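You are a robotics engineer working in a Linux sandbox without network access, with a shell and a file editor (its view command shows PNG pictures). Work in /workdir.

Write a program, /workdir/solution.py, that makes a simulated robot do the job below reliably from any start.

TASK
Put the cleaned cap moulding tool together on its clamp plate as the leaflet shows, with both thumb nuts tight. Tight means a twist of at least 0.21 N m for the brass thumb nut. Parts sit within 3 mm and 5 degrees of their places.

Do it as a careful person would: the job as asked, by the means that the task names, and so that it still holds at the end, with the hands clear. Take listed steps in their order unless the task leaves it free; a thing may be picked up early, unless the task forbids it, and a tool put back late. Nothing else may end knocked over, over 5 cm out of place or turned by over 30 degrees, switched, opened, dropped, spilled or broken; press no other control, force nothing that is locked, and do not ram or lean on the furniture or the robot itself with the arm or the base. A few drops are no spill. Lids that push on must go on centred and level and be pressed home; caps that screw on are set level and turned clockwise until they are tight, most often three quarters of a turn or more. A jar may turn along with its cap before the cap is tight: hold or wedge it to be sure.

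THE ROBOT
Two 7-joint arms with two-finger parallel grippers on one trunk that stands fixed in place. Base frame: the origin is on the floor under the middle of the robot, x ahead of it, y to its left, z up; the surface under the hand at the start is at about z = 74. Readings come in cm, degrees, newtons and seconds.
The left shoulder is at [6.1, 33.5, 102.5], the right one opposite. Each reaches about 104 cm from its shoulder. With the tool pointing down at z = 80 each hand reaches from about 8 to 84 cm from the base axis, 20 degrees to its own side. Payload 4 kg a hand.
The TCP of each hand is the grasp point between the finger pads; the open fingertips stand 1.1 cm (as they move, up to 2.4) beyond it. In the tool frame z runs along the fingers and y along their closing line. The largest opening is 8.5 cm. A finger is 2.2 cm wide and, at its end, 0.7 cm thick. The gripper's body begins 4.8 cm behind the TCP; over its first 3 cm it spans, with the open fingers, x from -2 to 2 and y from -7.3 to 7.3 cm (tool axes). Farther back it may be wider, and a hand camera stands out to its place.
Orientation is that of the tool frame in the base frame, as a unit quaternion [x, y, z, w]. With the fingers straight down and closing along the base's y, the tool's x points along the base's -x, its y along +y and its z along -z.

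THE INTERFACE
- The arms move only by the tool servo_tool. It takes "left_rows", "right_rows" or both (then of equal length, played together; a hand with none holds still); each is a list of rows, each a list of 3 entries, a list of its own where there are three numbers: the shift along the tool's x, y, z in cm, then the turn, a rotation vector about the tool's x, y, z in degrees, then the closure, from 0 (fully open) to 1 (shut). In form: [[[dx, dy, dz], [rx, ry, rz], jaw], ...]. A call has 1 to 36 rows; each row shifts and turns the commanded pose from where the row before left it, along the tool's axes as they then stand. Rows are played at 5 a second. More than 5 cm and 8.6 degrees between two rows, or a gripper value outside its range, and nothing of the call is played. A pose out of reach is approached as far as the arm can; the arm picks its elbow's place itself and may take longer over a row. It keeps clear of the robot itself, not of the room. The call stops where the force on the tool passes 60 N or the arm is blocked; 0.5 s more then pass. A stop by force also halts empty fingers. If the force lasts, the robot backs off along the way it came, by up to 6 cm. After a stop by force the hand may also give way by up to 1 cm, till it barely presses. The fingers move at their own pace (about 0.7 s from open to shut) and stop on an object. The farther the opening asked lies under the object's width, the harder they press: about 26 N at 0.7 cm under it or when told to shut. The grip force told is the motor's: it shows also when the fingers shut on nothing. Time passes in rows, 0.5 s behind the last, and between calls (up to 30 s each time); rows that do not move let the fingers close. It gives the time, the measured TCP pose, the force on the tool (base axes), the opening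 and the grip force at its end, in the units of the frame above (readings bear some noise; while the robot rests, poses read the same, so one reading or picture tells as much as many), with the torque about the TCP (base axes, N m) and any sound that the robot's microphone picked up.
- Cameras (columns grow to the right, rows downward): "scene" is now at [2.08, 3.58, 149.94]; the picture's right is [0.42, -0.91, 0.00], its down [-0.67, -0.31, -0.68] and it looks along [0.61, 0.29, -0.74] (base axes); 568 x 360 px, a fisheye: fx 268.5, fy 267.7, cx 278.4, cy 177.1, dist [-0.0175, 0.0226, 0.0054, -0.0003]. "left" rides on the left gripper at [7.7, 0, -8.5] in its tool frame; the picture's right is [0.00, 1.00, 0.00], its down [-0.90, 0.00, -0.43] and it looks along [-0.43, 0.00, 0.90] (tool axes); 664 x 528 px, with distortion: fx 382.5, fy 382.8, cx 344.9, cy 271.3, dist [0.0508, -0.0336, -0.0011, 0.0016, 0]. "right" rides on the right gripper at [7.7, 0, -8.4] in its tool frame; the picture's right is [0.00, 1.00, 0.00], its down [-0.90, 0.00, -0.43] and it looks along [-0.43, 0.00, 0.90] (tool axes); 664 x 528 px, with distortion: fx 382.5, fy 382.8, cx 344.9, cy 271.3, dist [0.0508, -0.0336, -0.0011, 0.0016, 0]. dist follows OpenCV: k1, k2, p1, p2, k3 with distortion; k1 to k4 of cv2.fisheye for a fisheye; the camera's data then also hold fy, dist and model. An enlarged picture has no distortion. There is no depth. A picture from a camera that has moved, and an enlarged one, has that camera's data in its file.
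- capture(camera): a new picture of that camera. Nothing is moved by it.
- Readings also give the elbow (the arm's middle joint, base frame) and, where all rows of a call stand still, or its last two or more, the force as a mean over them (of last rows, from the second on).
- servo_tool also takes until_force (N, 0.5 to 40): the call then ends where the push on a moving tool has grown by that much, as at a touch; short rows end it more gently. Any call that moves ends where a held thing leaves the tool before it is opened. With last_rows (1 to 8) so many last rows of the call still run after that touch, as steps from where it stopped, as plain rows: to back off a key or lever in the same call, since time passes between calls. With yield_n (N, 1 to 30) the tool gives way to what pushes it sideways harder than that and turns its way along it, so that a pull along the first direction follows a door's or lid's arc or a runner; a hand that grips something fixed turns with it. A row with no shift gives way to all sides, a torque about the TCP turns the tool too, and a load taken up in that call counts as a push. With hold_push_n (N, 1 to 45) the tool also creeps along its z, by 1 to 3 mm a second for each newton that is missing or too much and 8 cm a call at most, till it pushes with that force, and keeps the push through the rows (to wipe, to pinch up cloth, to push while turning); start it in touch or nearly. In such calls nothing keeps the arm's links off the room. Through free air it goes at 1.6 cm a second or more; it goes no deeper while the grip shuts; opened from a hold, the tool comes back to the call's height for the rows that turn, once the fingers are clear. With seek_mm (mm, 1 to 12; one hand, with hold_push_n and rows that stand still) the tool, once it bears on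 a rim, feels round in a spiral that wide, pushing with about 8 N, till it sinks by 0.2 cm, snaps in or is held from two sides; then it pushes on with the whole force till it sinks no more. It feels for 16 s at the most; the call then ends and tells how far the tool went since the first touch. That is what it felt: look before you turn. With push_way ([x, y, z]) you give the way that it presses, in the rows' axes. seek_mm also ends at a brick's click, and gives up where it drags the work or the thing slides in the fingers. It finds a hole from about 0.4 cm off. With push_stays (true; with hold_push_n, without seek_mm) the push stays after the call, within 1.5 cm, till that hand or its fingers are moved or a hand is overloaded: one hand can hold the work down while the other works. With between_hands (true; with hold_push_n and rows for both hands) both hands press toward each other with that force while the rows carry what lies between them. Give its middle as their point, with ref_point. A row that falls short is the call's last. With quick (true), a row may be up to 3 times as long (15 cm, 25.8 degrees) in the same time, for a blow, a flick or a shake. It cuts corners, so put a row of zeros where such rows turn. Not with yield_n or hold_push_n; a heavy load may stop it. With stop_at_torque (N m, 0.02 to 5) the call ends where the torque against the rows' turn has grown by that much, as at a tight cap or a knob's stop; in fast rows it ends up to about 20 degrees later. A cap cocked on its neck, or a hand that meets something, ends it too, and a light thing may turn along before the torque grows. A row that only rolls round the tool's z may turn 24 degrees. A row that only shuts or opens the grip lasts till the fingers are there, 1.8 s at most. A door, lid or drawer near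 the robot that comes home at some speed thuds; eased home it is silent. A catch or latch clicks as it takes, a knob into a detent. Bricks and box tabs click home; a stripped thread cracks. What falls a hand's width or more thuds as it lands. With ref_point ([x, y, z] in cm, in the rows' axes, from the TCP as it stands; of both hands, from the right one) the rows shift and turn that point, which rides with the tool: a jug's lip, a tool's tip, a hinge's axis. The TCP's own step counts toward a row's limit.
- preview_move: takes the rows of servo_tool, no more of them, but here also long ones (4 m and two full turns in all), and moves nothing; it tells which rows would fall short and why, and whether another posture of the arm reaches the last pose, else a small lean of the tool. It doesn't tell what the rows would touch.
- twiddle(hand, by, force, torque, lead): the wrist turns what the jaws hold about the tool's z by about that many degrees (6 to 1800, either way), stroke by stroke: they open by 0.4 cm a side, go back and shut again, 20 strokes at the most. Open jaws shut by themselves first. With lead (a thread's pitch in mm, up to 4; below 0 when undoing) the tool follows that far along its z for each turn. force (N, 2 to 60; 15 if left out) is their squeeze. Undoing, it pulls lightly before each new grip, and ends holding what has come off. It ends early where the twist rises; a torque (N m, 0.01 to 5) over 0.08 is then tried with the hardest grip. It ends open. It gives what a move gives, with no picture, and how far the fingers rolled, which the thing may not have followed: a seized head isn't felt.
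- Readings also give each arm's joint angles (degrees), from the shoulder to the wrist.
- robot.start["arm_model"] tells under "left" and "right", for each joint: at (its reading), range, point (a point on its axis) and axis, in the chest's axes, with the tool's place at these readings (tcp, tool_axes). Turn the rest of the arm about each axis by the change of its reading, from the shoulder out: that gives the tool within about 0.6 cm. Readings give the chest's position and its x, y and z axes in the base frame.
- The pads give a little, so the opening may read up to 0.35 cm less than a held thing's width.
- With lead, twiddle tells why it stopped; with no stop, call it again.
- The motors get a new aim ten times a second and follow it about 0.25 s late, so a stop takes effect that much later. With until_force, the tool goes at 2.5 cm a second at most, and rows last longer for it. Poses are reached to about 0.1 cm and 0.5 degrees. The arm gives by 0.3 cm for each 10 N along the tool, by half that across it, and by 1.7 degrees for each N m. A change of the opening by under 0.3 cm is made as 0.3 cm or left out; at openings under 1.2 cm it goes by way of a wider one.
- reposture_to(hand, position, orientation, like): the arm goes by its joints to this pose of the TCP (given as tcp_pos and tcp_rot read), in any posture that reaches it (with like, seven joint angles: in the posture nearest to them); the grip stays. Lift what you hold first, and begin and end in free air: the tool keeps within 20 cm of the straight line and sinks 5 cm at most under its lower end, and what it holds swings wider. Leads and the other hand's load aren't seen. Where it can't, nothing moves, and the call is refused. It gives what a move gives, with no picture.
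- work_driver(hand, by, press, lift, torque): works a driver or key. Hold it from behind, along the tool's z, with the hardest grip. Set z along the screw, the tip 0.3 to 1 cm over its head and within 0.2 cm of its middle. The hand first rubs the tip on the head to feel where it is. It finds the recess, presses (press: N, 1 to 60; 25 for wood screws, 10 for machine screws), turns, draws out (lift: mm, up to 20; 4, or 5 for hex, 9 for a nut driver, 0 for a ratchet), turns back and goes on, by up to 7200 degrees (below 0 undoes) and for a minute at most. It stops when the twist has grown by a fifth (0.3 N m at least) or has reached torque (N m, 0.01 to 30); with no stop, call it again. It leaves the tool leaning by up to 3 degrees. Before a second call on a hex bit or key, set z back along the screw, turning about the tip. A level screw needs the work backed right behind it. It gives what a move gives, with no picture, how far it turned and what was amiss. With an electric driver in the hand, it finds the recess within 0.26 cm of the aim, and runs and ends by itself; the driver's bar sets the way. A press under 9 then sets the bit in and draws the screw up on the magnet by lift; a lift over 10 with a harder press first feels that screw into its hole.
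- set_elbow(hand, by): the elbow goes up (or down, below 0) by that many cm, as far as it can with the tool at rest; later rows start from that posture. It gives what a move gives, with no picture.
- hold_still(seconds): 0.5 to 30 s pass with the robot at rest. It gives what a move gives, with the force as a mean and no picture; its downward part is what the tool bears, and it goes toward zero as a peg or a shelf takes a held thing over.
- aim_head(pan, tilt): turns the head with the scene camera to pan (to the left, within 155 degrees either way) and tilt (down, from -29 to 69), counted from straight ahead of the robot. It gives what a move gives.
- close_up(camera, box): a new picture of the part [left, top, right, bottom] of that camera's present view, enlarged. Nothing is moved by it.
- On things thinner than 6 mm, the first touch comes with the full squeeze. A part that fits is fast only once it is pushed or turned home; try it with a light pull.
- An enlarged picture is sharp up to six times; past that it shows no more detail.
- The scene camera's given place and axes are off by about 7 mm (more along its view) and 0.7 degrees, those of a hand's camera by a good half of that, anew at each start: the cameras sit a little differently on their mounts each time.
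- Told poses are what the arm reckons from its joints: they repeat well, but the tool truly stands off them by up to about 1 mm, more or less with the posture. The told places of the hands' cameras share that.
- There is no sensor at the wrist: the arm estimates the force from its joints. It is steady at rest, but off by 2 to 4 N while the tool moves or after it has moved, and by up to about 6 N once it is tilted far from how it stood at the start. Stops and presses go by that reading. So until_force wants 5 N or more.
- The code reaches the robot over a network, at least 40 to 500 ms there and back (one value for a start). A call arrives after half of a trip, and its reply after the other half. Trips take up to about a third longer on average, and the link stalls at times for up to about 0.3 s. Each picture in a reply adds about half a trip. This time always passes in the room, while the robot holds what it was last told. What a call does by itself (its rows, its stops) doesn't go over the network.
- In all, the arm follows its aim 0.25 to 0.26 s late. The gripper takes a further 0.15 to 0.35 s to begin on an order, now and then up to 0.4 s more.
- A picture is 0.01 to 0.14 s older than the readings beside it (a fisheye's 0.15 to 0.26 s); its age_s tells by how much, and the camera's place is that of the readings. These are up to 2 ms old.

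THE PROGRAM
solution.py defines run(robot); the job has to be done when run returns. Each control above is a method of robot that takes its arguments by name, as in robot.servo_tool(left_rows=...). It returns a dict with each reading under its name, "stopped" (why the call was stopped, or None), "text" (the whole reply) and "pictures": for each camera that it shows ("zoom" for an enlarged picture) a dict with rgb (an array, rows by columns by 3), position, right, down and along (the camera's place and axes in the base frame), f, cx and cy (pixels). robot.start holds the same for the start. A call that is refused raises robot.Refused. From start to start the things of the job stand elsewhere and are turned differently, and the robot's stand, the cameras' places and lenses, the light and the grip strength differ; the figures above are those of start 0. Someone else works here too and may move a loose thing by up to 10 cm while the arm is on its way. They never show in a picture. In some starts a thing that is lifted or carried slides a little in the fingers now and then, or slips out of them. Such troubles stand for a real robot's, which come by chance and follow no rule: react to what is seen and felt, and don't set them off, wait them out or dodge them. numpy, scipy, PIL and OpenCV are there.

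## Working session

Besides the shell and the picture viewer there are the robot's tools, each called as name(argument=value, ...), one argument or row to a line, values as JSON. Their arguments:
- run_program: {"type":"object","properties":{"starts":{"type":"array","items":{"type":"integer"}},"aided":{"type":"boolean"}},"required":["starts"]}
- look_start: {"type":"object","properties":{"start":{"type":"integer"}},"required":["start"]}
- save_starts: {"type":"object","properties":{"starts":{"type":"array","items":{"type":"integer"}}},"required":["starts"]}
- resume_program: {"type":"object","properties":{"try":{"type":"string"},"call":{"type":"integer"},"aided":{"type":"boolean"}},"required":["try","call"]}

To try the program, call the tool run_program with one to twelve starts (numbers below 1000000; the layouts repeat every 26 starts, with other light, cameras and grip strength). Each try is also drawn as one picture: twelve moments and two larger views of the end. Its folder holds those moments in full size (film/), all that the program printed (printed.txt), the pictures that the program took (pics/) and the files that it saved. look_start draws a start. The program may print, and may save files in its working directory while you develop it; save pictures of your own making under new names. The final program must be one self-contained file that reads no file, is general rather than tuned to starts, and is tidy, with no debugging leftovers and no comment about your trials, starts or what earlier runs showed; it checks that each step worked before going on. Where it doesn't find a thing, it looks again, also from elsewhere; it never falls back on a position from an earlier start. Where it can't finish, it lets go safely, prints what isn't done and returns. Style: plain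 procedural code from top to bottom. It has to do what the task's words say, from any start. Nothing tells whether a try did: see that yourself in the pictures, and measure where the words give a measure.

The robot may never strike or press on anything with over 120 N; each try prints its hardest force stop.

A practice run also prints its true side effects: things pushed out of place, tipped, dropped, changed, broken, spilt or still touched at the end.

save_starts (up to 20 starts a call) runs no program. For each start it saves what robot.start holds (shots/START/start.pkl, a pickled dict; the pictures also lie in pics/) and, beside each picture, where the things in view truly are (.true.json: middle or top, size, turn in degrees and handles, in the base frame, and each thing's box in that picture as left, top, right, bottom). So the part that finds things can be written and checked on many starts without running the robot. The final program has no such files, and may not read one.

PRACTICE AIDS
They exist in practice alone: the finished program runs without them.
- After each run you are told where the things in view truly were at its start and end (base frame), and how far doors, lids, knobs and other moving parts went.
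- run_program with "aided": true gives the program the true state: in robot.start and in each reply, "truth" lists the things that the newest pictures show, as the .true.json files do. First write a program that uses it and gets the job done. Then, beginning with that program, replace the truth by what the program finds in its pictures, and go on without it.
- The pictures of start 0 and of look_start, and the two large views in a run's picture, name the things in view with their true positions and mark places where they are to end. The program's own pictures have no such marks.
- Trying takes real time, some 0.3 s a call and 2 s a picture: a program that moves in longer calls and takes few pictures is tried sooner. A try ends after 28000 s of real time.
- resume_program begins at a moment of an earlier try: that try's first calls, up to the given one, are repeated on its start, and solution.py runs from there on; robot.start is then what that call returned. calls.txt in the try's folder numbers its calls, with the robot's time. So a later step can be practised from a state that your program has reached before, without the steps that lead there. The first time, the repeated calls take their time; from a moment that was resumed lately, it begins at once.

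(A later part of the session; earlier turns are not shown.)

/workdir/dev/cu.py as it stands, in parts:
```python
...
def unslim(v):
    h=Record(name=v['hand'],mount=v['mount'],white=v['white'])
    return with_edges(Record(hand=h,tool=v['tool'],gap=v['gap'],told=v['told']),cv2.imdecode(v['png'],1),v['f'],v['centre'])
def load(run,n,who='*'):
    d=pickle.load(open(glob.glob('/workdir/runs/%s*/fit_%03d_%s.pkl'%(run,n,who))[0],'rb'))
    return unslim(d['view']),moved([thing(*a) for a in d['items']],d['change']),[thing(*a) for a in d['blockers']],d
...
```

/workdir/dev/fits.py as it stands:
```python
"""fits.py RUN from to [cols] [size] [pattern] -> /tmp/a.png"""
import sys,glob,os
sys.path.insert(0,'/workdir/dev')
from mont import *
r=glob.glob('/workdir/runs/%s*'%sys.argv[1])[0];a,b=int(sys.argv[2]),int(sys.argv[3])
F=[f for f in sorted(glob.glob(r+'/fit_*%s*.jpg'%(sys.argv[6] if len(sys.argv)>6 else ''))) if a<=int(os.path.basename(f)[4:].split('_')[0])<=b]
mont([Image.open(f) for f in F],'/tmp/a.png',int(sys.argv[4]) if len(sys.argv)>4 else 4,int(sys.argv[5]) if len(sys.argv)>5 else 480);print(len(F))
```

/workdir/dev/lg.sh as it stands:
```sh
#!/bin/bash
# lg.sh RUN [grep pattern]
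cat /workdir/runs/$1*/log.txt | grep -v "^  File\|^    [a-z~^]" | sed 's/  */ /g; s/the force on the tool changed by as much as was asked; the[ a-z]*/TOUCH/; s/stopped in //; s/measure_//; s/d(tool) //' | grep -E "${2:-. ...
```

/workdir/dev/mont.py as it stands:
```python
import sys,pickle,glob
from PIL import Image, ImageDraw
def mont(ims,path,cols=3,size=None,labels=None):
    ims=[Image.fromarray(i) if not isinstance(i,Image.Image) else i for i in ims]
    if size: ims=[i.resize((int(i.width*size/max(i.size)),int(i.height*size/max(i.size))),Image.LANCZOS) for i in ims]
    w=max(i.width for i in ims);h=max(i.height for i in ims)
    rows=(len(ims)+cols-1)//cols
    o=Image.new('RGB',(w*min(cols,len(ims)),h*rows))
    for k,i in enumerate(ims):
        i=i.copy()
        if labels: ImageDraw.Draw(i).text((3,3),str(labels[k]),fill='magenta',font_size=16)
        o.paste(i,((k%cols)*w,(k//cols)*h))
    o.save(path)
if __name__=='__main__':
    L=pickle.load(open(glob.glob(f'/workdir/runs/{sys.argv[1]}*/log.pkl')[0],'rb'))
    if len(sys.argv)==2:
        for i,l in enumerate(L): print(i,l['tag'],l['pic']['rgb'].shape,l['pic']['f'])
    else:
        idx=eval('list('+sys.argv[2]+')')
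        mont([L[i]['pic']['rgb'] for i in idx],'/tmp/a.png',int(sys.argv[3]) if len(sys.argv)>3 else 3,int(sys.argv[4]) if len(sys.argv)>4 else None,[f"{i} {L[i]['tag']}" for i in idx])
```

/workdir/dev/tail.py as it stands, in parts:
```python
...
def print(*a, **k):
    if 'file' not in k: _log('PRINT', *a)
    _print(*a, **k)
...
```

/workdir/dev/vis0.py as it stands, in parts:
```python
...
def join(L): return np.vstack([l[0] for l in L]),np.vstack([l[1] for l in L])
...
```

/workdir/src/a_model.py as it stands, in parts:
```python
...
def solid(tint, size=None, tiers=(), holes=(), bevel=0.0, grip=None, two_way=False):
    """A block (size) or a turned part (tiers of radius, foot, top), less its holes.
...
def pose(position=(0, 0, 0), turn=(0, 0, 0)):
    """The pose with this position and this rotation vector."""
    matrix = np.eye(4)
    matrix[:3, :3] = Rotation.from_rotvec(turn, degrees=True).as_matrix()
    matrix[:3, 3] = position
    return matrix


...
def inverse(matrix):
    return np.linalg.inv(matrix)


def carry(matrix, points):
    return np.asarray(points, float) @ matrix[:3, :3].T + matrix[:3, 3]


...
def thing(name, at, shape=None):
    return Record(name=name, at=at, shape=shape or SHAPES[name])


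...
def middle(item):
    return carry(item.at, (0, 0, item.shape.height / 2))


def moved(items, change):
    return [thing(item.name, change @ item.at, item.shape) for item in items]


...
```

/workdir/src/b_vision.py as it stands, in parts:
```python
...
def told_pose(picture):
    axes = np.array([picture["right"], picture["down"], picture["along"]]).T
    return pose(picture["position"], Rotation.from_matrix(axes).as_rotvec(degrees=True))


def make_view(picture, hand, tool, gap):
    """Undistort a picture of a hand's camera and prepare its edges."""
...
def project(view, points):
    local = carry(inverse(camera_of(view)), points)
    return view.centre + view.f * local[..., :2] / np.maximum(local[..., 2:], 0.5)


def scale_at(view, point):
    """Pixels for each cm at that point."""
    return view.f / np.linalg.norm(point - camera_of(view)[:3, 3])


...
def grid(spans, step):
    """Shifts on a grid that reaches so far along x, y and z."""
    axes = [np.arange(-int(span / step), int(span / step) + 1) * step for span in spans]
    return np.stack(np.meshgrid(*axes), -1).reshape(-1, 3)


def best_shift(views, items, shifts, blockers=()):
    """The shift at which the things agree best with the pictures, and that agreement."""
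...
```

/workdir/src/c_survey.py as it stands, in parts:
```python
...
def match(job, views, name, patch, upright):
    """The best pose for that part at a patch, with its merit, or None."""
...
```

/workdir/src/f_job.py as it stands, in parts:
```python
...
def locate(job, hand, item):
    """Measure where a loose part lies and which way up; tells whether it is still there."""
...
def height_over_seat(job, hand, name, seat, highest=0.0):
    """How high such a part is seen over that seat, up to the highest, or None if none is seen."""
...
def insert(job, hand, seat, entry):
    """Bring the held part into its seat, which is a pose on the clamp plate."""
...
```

```bash
cd /workdir; for r in 014_start4 014_start1 014_start2 012_start0 013_start4; do echo $r; bash dev/lg.sh $r "PICK| gap |hold moved|PRINT|left the" 150 | grep -B3 -E "slipped" | head -24; done; echo; bash dev/lg.sh 014_start4 "PICK|hold moved" 100 | cut -c1-110 | head -50
```

```text
014_start4
 271 548.7 PICK stripper ring [ 57.86 -25.28 75.68] lean 0 right cost 1.4 [-90. 20.] -> [ 68.9 6.4 85. -119.9 20. 0. ]
 277 557.8 gap 2.59 w 2.7 hold err [ 0.02 0. -0.02] elbow [ 36.71 -45.8 128.29] J [-21.6, 52.6, -30.8, 90.0, 5.7, 42.4, 87.4]
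 278 560.0 servo_tool {} STOP row 8 (right hand): the held thing left the tool; the commanded pose is now the | F [-1.2, -1.8, -0.2] M [0.16, -0.25, -
 278 560.0 PRINT Trying again: the stripper ring slipped out of the fingers.
--
 341 679.1 gap 3.32 w 3.4 hold err [ 0.02 0. -0.05] elbow [ 32.8 -45.2 132.49] J [-23.3, 44.8, -26.6, 103.5, 14.4, 39.1, 96.8]
 343 683.7 hold moved [ 0. -0.02 0.02] [-0.05 0.2 -0.02]
 344 686.7 servo_tool {} STOP row 7 (right hand): the held thing left the tool; the commanded pose is now the | F [0.5, -1.6, -1.3] M [0.29, -0.07, 0.
 344 686.7 PRINT Trying again: the cavity insert slipped out of the fingers.
014_start1
014_start2
012_start0
 373 718.5 gap 3.4 hold [-0.02 -0.04 3.75]
 377 724.4 gap 3.4 hold [-0.12 -0.02 3.72]
 379 728.0 servo_tool {} STOP row 5 (right hand): the held thing left the tool; the commanded pose is now the | F [0.3, 2.2, -1.4] M [-0.38, 0.06, 0.1
 379 728.0 PRINT ERR Trouble('the cavity insert slipped out of the fingers')
013_start4

 36 43.4 PICK riser block [57.21 -9.82 77.2 ] lean 0 right cost 1.0 [-89.9 20. ] -> [ 69.2 -6.2 81.1
 45 78.8 hold moved [-0.04 -0. 0.11] [-0.02 0.2 -0.01]
 52 96.9 PICK riser block [59. 13.58 77.17] lean 0 left cost 1.0 [75.5 20. ] -> [69.1 12.3 81. 90.2 
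 61 114.1 hold moved [0.01 0.03 0.04] [-0.04 0.68 0.11]
 68 132.7 PICK ejector plate [58.71 28.54 76.46] lean 0 left cost 0.5 [90. 10.] -> [69.2 3.2 79.1 90
 76 145.1 hold moved [-0.01 0.03 -0.03] [ 0.01 0. -0.1 ]
 80 152.1 hold moved [ 0.07 -0.05 -0.03] [-0.02 -0.05 0.14]
 85 177.2 PICK ejector pin [ 78.98 -30.61 78.49] lean 0 right cost 1.0 [-165. 10.] -> [ 69.1 -0.7 84
 94 196.3 hold moved [-0. 0.03 0.02] [-0.26 -0.48 -0.08]
 98 210.0 hold moved [-0.02 0.02 0.03] [-0.26 -0.14 -0.09]
 104 219.4 PICK ejector pin [ 78.97 -19.81 78.46] lean 0 right cost 0.9 [-135. 20.] -> [ 68.8 6.3 84
 112 232.0 hold moved [-0.23 0.02 0.76] [-0.28 0.3 -0.18]
 118 241.0 PICK retainer plate [57.2 2.96 76.39] lean 0 left cost 0.8 [90. 10.] -> [69. 3.1 80. 90.1
 127 257.3 hold moved [-0.03 0. -0.05] [-0.02 -0.28 0.02]
 131 273.6 hold moved [-0.04 -0.03 0.03] [-0.01 0.11 -0.02]
 137 288.6 PICK return spring [ 76.58 -23.53 76.29] lean 0 right cost 1.9 [-150. 10.] -> [ 69.3 -3.2
 146 306.7 hold moved [-0.12 -0. 0.29] [-0.12 -2.42 -0.05]
 150 319.9 hold moved [ 0.04 -0.01 0.01] [-0.05 -0.12 -0.02]
 154 326.5 hold moved [-0.06 0.03 -0. ] [-0.03 -0.29 -0.01]
 159 335.2 PICK return spring [76.73 14.59 76.19] lean 0 left cost 1.8 [150. 10.] -> [69.1 9.2 81.8 
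 168 354.8 hold moved [-0.03 0.01 0.02] [-0.1 0.17 -0.03]
 172 369.4 hold moved [-0.08 -0.05 -0. ] [-0.05 -1.38 -0.02]
 178 380.3 PICK core plate [68.23 28.54 76.73] lean 0 left cost 0.8 [90. 10.] -> [69.3 3.1 82.9 90.3
 186 394.0 hold moved [-0.15 0.01 0.66] [-0.02 1.17 0.07]
 192 408.5 PICK core insert [ 72.22 -23.41 76.33] lean 0 right cost 1.0 [-90. 10.] -> [ 69.1 -0.7 85
 201 426.5 hold moved [-0.07 -0.02 0.05] [ 0.05 -0.47 0.02]
 205 443.8 hold moved [-0.06 0.02 -0. ] [ 0. -0.13 0. ]
 211 453.6 PICK core insert [ 63.11 -17.55 76.25] lean 0 right cost 1.2 [-90. 20.] -> [ 68.8 6.3 85.
 219 466.7 hold moved [-0.05 -0.03 0.02] [-0.03 -0.58 -0.02]
 225 476.4 PICK stripper ring [ 83.18 -37.44 74.48] lean 0 right cost 1.6 [-195. 20.] -> [ 68.9 -0.9
 241 500.3 PICK stripper ring [ 84.38 -35.66 74.47] lean 0 right cost 1.6 [-180. 20.] -> [ 68.9 -0.9
 257 524.1 PICK stripper ring [ 85.58 -36.74 74.47] lean 0 right cost 1.8 [-180. 20.] -> [ 68.9 -0.9
 265 539.8 hold moved [-0.02 -0.03 0.23] [-0.04 -2.28 -0.03]
 271 548.7 PICK stripper ring [ 57.86 -25.28 75.68] lean 0 right cost 1.4 [-90. 20.] -> [ 68.9 6.4 8
 287 570.1 PICK stripper ring [ 62.61 -19.08 75.71] lean 0 left cost 1.6 [150.1 20. ] -> [69.1 7. 85
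 296 588.6 hold moved [-0.16 0.01 0.04] [ 0.01 -1.8 0. ]
 300 606.1 hold moved [ 0. 0.04 -0.03] [-0.01 0.05 -0.01]
 306 615.5 PICK cavity plate [78.05 28.55 76.89] lean 0 left cost 2.7 [90. 10.] -> [69.3 3.1 84.5 90
 314 630.2 hold moved [ 0.06 0.04 -0.06] [-0. -0.11 -0.14]
 320 643.1 PICK sprue bush [79.41 1.77 76.82] lean 0 left cost 1.4 [150. 20.] -> [ 69.2 3.4 87.1 105
 328 655.9 hold moved [-0.03 0.02 -0.05] [ 0.04 -0.48 0.03]
 334 665.7 PICK cavity insert [ 49.87 -32.35 75.05] lean 0 right cost 0.8 [-75.1 10. ] -> [ 69.2 -0.
 343 683.7 hold moved [ 0. -0.02 0.02] [-0.05 0.2 -0.02]
 358 702.6 PICK cavity insert [ 66.01 -25.6 76.28] lean 0 right cost 0.5 [-90. 10.] -> [ 69.2 -0.7 8
 366 717.7 hold moved [-0.04 -0.01 0.01] [-0.05 -0.2 -0.02]
 370 735.7 hold moved [-0. -0.05 0.05] [-0.03 0.06 -0.01]
 374 741.8 hold moved [ 0. 0.07 -0.02] [-0.04 -0.23 -0.01]
 379 756.4 PICK cavity insert [ 46.77 -18.88 75.25] lean 17 left cost 0.8 [209.8 -6.9] -> [ 69. 6.8 
 393 780.8 PICK cavity insert [ 46.26 -19.36 75.05] lean 0 left cost 0.5 [90. 10.] -> [ 69. 6.8 86.8
 407 803.8 PICK cavity insert [ 46.25 -19.24 75.05] lean 0 left cost 0.5 [90. 10.] -> [ 69. 6.8 86.8
```

```bash
cd /workdir; ls runs/014_start3/film | head -20; ls runs/014_start3/pics | wc -l; ls runs/014_start3/fit_*locate*.jpg | head -12; python dev/fits.py 014_start3 60 185 4 480 locate
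```

```text
00_0s.png
01_39s.png
02_101s.png
03_162s.png
04_243s.png
05_351s.png
06_484s.png
07_674s.png
08_946s.png
09_1214s.png
10_1421s.png
11_1671s.png
290
runs/014_start3/fit_039_locate.jpg
runs/014_start3/fit_054_locate.jpg
runs/014_start3/fit_069_locate.jpg
runs/014_start3/fit_084_locate.jpg
runs/014_start3/fit_098_locate.jpg
runs/014_start3/fit_116_locate.jpg
runs/014_start3/fit_131_locate.jpg
runs/014_start3/fit_156_locate.jpg
runs/014_start3/fit_173_locate.jpg
runs/014_start3/fit_188_locate.jpg
runs/014_start3/fit_203_locate.jpg
runs/014_start3/fit_218_locate.jpg
7
```

View /workdir/runs/014_start3/film.png

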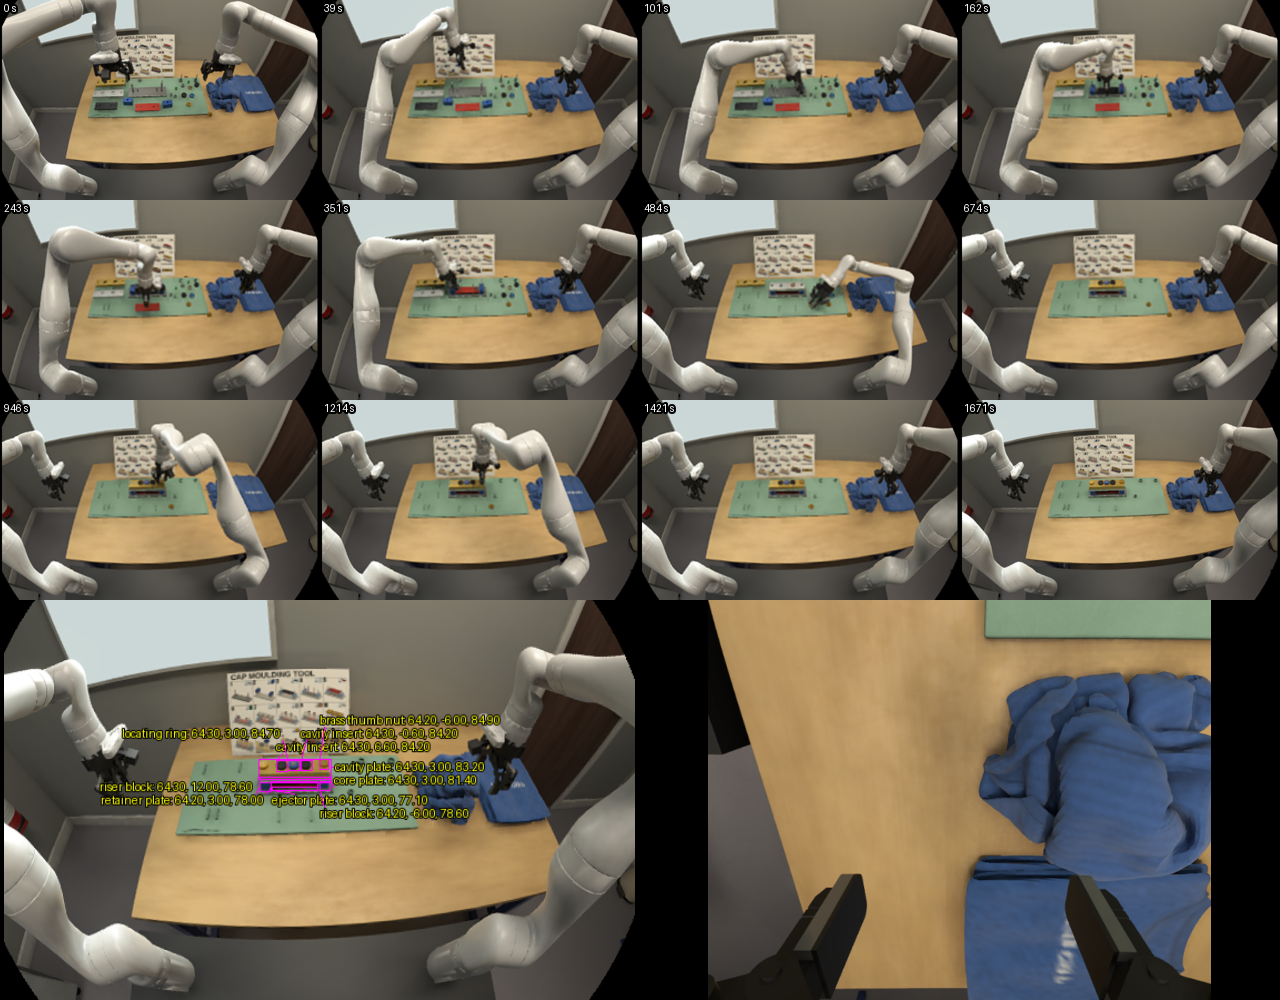

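```bash
cd /workdir; ls runs/014_start3/pics | grep png | tr '\n' ' ' | cut -c1-2600; ls runs/014_start4/pics | grep "left.png" | tr '\n' ' '
```

```text
000_left.png 000_right.png 000_scene.png 005_right.png 007_right.png 009_right.png 012_right.png 014_right.png 016_right.png 019_right.png 021_right.png 026_left.png 028_left.png 031_left.png 033_left.png 036_left.png 038_left.png 040_left.png 043_left.png 047_zoom.png 054_zoom.png 063_zoom.png 067_zoom.png 073_zoom.png 083_zoom.png 086_left.png 092_left.png 100_zoom.png 105_zoom.png 111_zoom.png 117_zoom.png 121_zoom.png 127_zoom.png 131_zoom.png 137_zoom.png 142_left.png 147_left.png 154_zoom.png 158_zoom.png 164_zoom.png 166_zoom.png 168_zoom.png 173_zoom.png 176_zoom.png 182_zoom.png 187_zoom.png 192_zoom.png 196_zoom.png 202_zoom.png 205_left.png 211_left.png 217_left.png 222_zoom.png 227_zoom.png 234_zoom.png 238_zoom.png 243_zoom.png 250_zoom.png 254_zoom.png 260_zoom.png 266_zoom.png 269_zoom.png 281_zoom.png 286_zoom.png 293_zoom.png 296_left.png 301_left.png 308_left.png 311_zoom.png 316_zoom.png 322_zoom.png 327_zoom.png 332_zoom.png 338_zoom.png 341_zoom.png 347_zoom.png 351_zoom.png 356_zoom.png 359_zoom.png 365_zoom.png 371_zoom.png 374_zoom.png 377_right.png 379_right.png 381_right.png 383_right.png 388_zoom.png 396_right.png 398_right.png 400_right.png 402_right.png 407_zoom.png 415_right.png 417_right.png 419_right.png 421_right.png 426_zoom.png 437_zoom.png 445_right.png 447_right.png 449_right.png 451_right.png 454_zoom.png 459_zoom.png 472_zoom.png 476_zoom.png 479_zoom.png 482_zoom.png 489_zoom.png 497_zoom.png 501_zoom.png 505_zoom.png 514_right.png 516_right.png 518_right.png 520_right.png 524_zoom.png 532_right.png 534_right.png 536_right.png 538_right.png 542_zoom.png 551_right.png 553_right.png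 555_right.png 557_right.png 561_zoom.png 569_right.png 571_right.png 573_right.png 575_right.png 579_zoom.png 587_right.png 589_right.png 591_right.png 593_right.png 598_zoom.png 606_right.png 608_right.png 610_right.png 612_right.png 616_zoom.png 621_zoom.png 625_zoom.png 636_zoom.png 
000_left.png 026_left.png 028_left.png 031_left.png 033_left.png 035_left.png 038_left.png 040_left.png 042_left.png 087_left.png 093_left.png 098_left.png 104_left.png 147_left.png 152_left.png 154_left.png 157_left.png 200_left.png 212_left.png 218_left.png 224_left.png 337_left.png 349_left.png 354_left.png 360_left.png 
```

```bash
cd /workdir; cat > /tmp/r.py <<'E'
import sys,json;sys.path.insert(0,'/workdir/dev')
from cu import *
from PIL import Image
R='/workdir/runs/014_start3/pics/'
job,_=pickle.load(open('/workdir/runs/014_start3/job_01.pkl','rb'))
ims=[]
for f in ['516_right','518_right','520_right']:
    ims.append(Image.open(R+f+'.png'))
R='/workdir/runs/014_start4/pics/'
for f in ['337_left','349_left','354_left']:
    ims.append(Image.open(R+f+'.png'))
mont(ims,'/tmp/a.png',3,560)
print([(i.name,i.at[:3,3]) for i in job.loose if i.shape.size])
E
python /tmp/r.py
```

```text
[('retainer plate', array([52.2 ,  2.99, 75.95])), ('cavity plate', array([73.02, 28.5 , 75.96])), ('ejector plate', array([53.73, 28.51, 75.94])), ('core plate', array([63.23, 28.49, 75.95])), ('riser block', array([56.09, 14.6 , 75.1 ])), ('riser block', array([53.36, -8.69, 75.13]))]
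```

View /tmp/a.png

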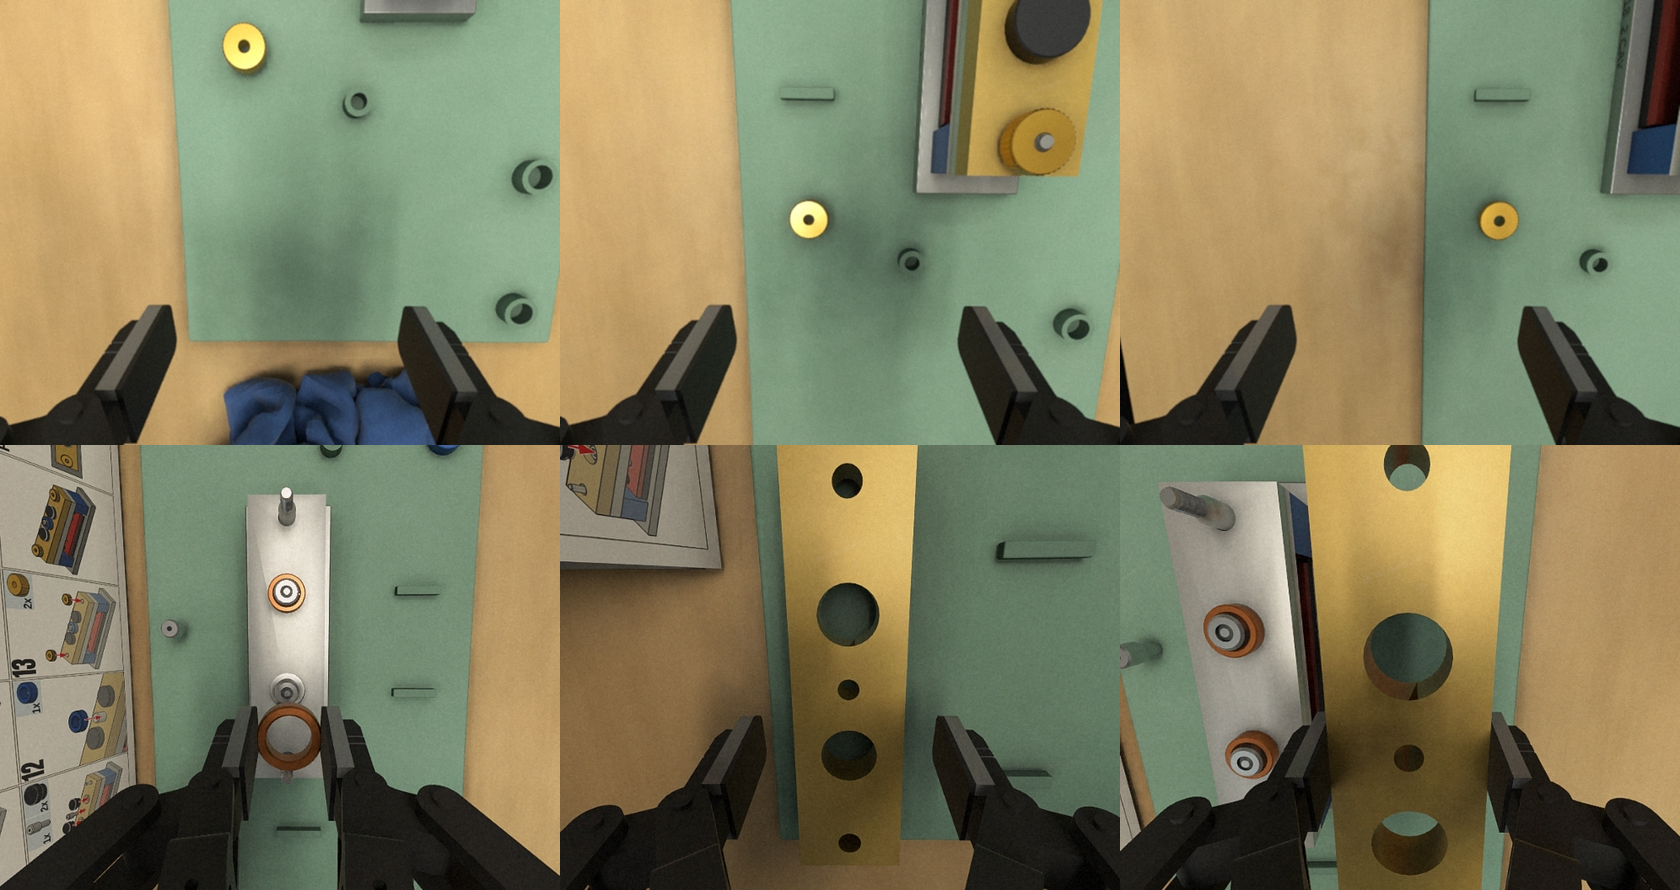

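```bash
cd /workdir; cat > /tmp/r.py <<'E'
import sys,json;sys.path.insert(0,'/workdir/dev')
from cu import *
from PIL import Image
def picview(run,f):
    job,_=pickle.load(open(f'/workdir/runs/{run}/job_01.pkl','rb'))
    p=json.load(open(f'/workdir/runs/{run}/pics/{f}.json'));p['rgb']=np.array(Image.open(f'/workdir/runs/{run}/pics/{f}.png').convert('RGB'))
    h=[h for h in job.hands if h.name in f][0]
    return job,make_view(p,h,told_pose(p)@inverse(h.eye),8.5)
for run,f,plate in [('014_start3','518_right','retainer plate'),('014_start4','337_left','retainer plate'),('014_start4','337_left','ejector plate'),('014_start4','349_left','core plate')]:
    job,v=picview(run,f);pl=[i for i in job.loose if i.name==plate][0]
    for side in (-1,1):
        best=[]
        for L in np.arange(3.2,5.2,.2):
          for W in (.4,.6,.8):
            rib=thing('rib',pl.at@pose((side*5,0,-.8)),solid('mat',(W,L,.8)))
            sh=grid((3,.3,0),.05)@pl.at[:3,:3].T
            s,q=best_shift([v],[rib],sh);best.append((q,L,W,carry(inverse(pl.at),rib.at[:3,3]+s)))
        b=max(best,key=lambda b:b[0]);print(f,plate,side,'q%.2f L%.1f W%.1f'%b[:3],b[3])
E
python /tmp/r.py; ls runs/01[34]*/fit_*measure_held.jpg | wc -l; grep -h "measure_held *return spring" runs/01[34]*/log.txt | awk '{print $1}' | uniq | tr '\n' ' '
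```

```text
518_right retainer plate -1 q0.54 L3.6 W0.4 [-5.3 -0.2 -0.8]
518_right retainer plate 1 q0.00 L3.2 W0.4 [ 2.   -0.25 -0.8 ]
337_left retainer plate -1 q0.50 L3.2 W0.6 [-4.8   0.05 -0.8 ]
337_left retainer plate 1 q0.54 L4.0 W0.8 [ 4.8   0.05 -0.8 ]
337_left ejector plate -1 q0.15 L3.2 W0.8 [-5.35 -0.   -0.8 ]
337_left ejector plate 1 q0.00 L3.2 W0.4 [ 2.   -0.25 -0.8 ]
349_left core plate -1 q0.67 L3.4 W0.4 [-6.05 -0.05 -0.8 ]
349_left core plate 1 q0.39 L3.2 W0.4 [ 5.9   0.15 -0.8 ]
116
138 153 145 149 163 167 171 136 138 140 144 147 161 165 146 150 154 168 172 
```

```bash
cd /workdir; cat > /tmp/s.py <<'E'
import sys,json;sys.path.insert(0,'/workdir/dev')
from cu import *
from PIL import Image
ims=[];L=[]
for f in sorted(glob.glob('/workdir/runs/014*/fit_*locate.pkl')+glob.glob('/workdir/runs/014*/fit_*height_over_seat.pkl')):
    d=pickle.load(open(f,'rb'))
    if d['items'][0][0]=='return spring':
        v=unslim(d['view']);it=moved([thing(*d['items'][0])],d['change'])[0]
        u=project(v,middle(it)).astype(int);r=int(1.6*scale_at(v,middle(it)))
        im=cv2.getRectSubPix(v.rgb,(2*r,2*r),tuple(map(float,u)));ims.append(Image.fromarray(cv2.resize(np.uint8(np.clip(im*1.5,0,255)),(400,400),interpolation=cv2.INTER_CUBIC)));L.append(f)
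mont(ims[:12],'/tmp/b.png',4,400);print(len(L))
E
python /tmp/s.py
```

```text
16
```

View /tmp/b.png

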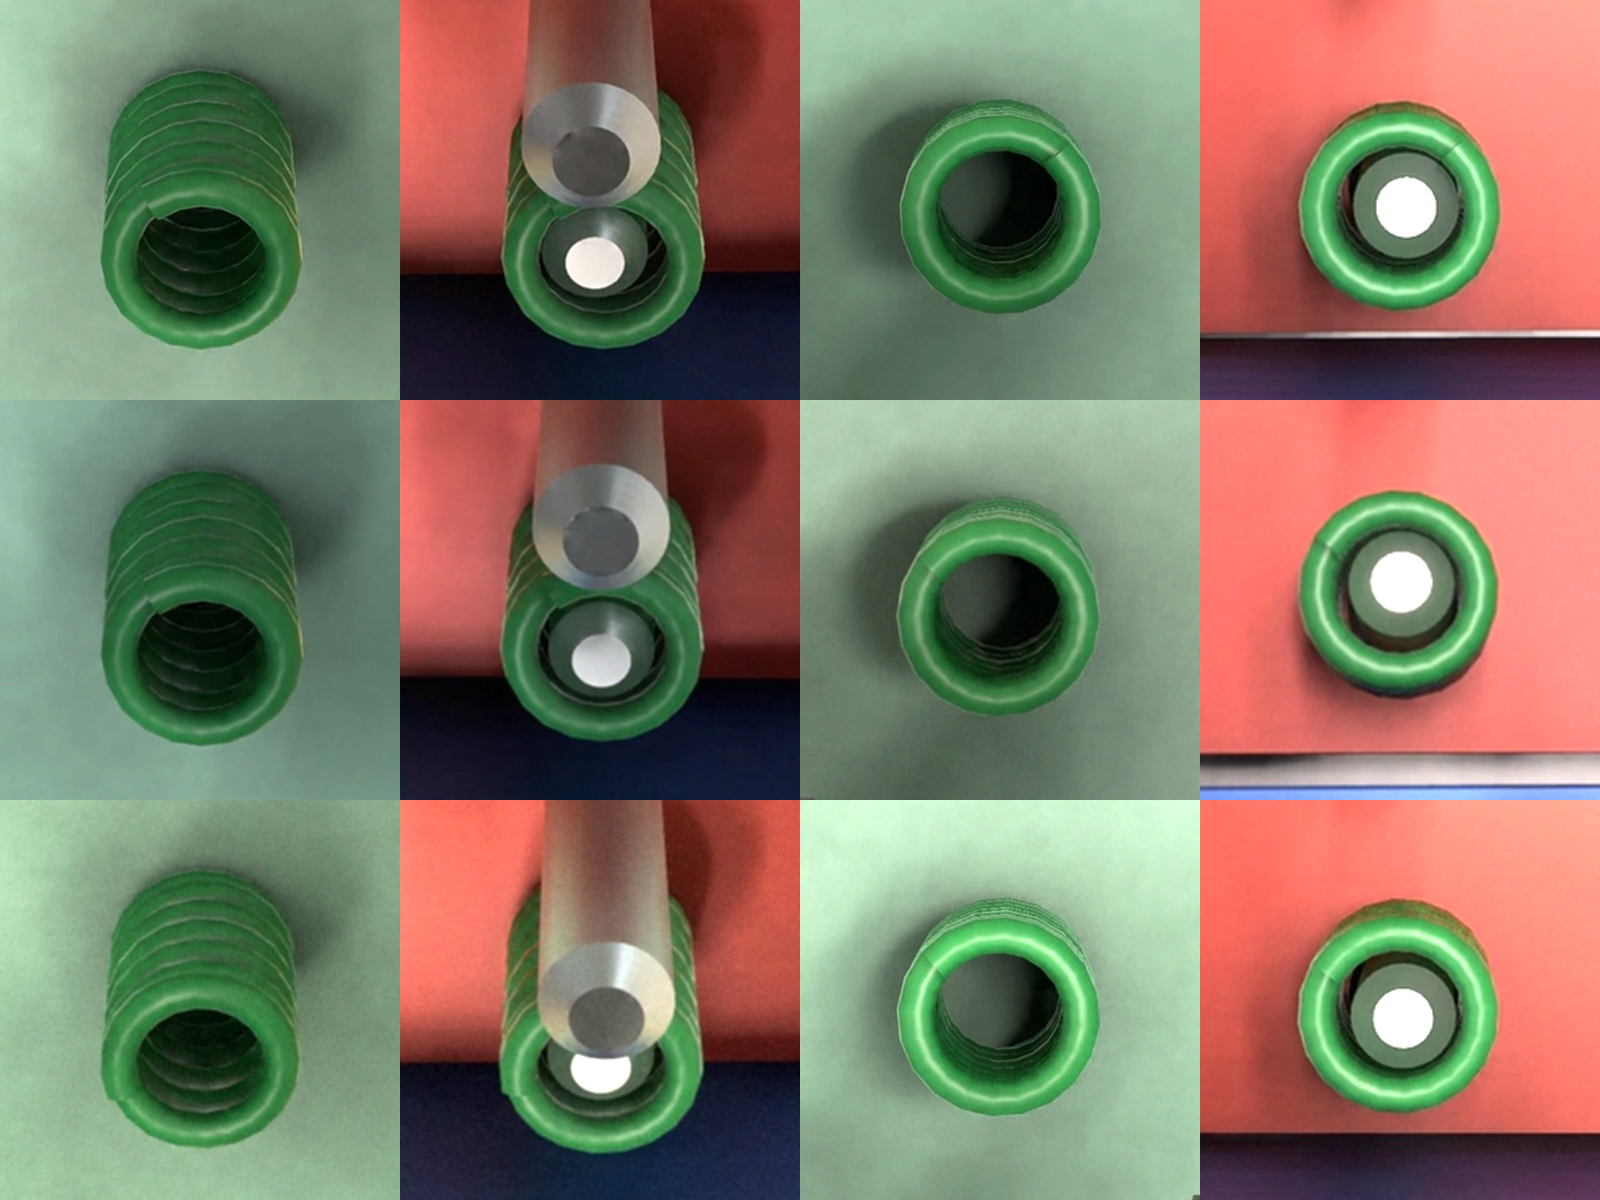

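```bash
cd /workdir; python - <<'E'
import glob,re,collections
D=collections.defaultdict(lambda:collections.defaultdict(dict))
for f in glob.glob('runs/014*/log.txt'):
    for l in open(f):
        m=re.match(r'\s*(\d+)\s+\S+\s+fit (\S+)\s+(.+?)\s+q(\S+)',l)
        if m:
            k=(f,m[1]);d=D[m[2]][m[3]];d[k]=max(d.get(k,-1),float(m[4]))
for who in D:
    print(who)
    for n,d in D[who].items():
        v=sorted(d.values());print('   %-15s'%n,' '.join('%d'%(x*100) for x in (v if len(v)<22 else v[:18]+v[-3:])))
E
```

```text
locate
   riser block     56 72 77 78 89 89 90 90
   ejector plate   83 89 90 92
   ejector pin     55 66 67 69 71 71 72 75
   retainer plate  88 90 92 92
   return spring   46 56 66 69 70 71 72 76
   core plate      80 82 83 85
   core insert     67 74 75 77 77 79 79 79 81
   stripper ring   40 63 65 65 66 69 70 70 74 81 82 83
   cavity plate    82 88 89 90
   sprue bush      54 57 60 61 61 61 61 62 63 63 64 68 69
   cavity insert   14 18 19 20 21 21 21 21 22 23 24 24 24 24 25 27 28 28 76 77 79
   locating ring   77
   thumb nut       12 53 56 56 57 59 59 59 59 60 63 65 66 68
measure_held
   riser block     78 82 84 85 87 88 88 89
   ejector plate   75 75 82 86 88 89
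   ejector pin     56 63 65 67 68 68 69 69 70 72 73 74
   retainer plate  84 84 84 86 87 87
   return spring   39 39 50 54 54 56 56 56 57 59 61 61 62 62 63 63 63 63 68
   core plate      71 72 72 77
   core insert     60 62 64 66 66 68 69 70 71 71
   stripper ring   45 57 62 62 66 71 72 72 76
   cavity plate    82 83 83 85 86
   sprue bush      57 63 65
   cavity insert   39 43 65 66 67 70 70 75 75 77
   locating ring   64
   thumb nut       63 63 72
measure_assembly
   clamp plate     14 15 15 16 17 17 19 26 27 32 33 37 43 43 44 45 45 48 77 77 78
height_over_seat
   clamp plate     8 24 25 28 39 40 45 45 49 53 54 55 55 56 56 57 57 59 80 82 82
   riser block     84 86 87 88 88 88 91 92
   ejector plate   80 82 85 86
   ejector pin     56 63 75 77 77 80 80 83 84
   retainer plate  74 83 89 90
   return spring   57 67 67 71 79 85 87 87
   core plate      79 80 82 83
   core insert     72 77 77 81 81 84 86 89
   stripper ring   65 65 68 77 82 82 86 89
   cavity plate    89 91 91 91
   sprue bush      79 79 85
   cavity insert   1 5 76 77 83 87
   locating ring   79
   thumb nut       47 54 54 64 64 71 73
refind_assembly
   clamp plate     50 62 71 71 76 77 82 86
```

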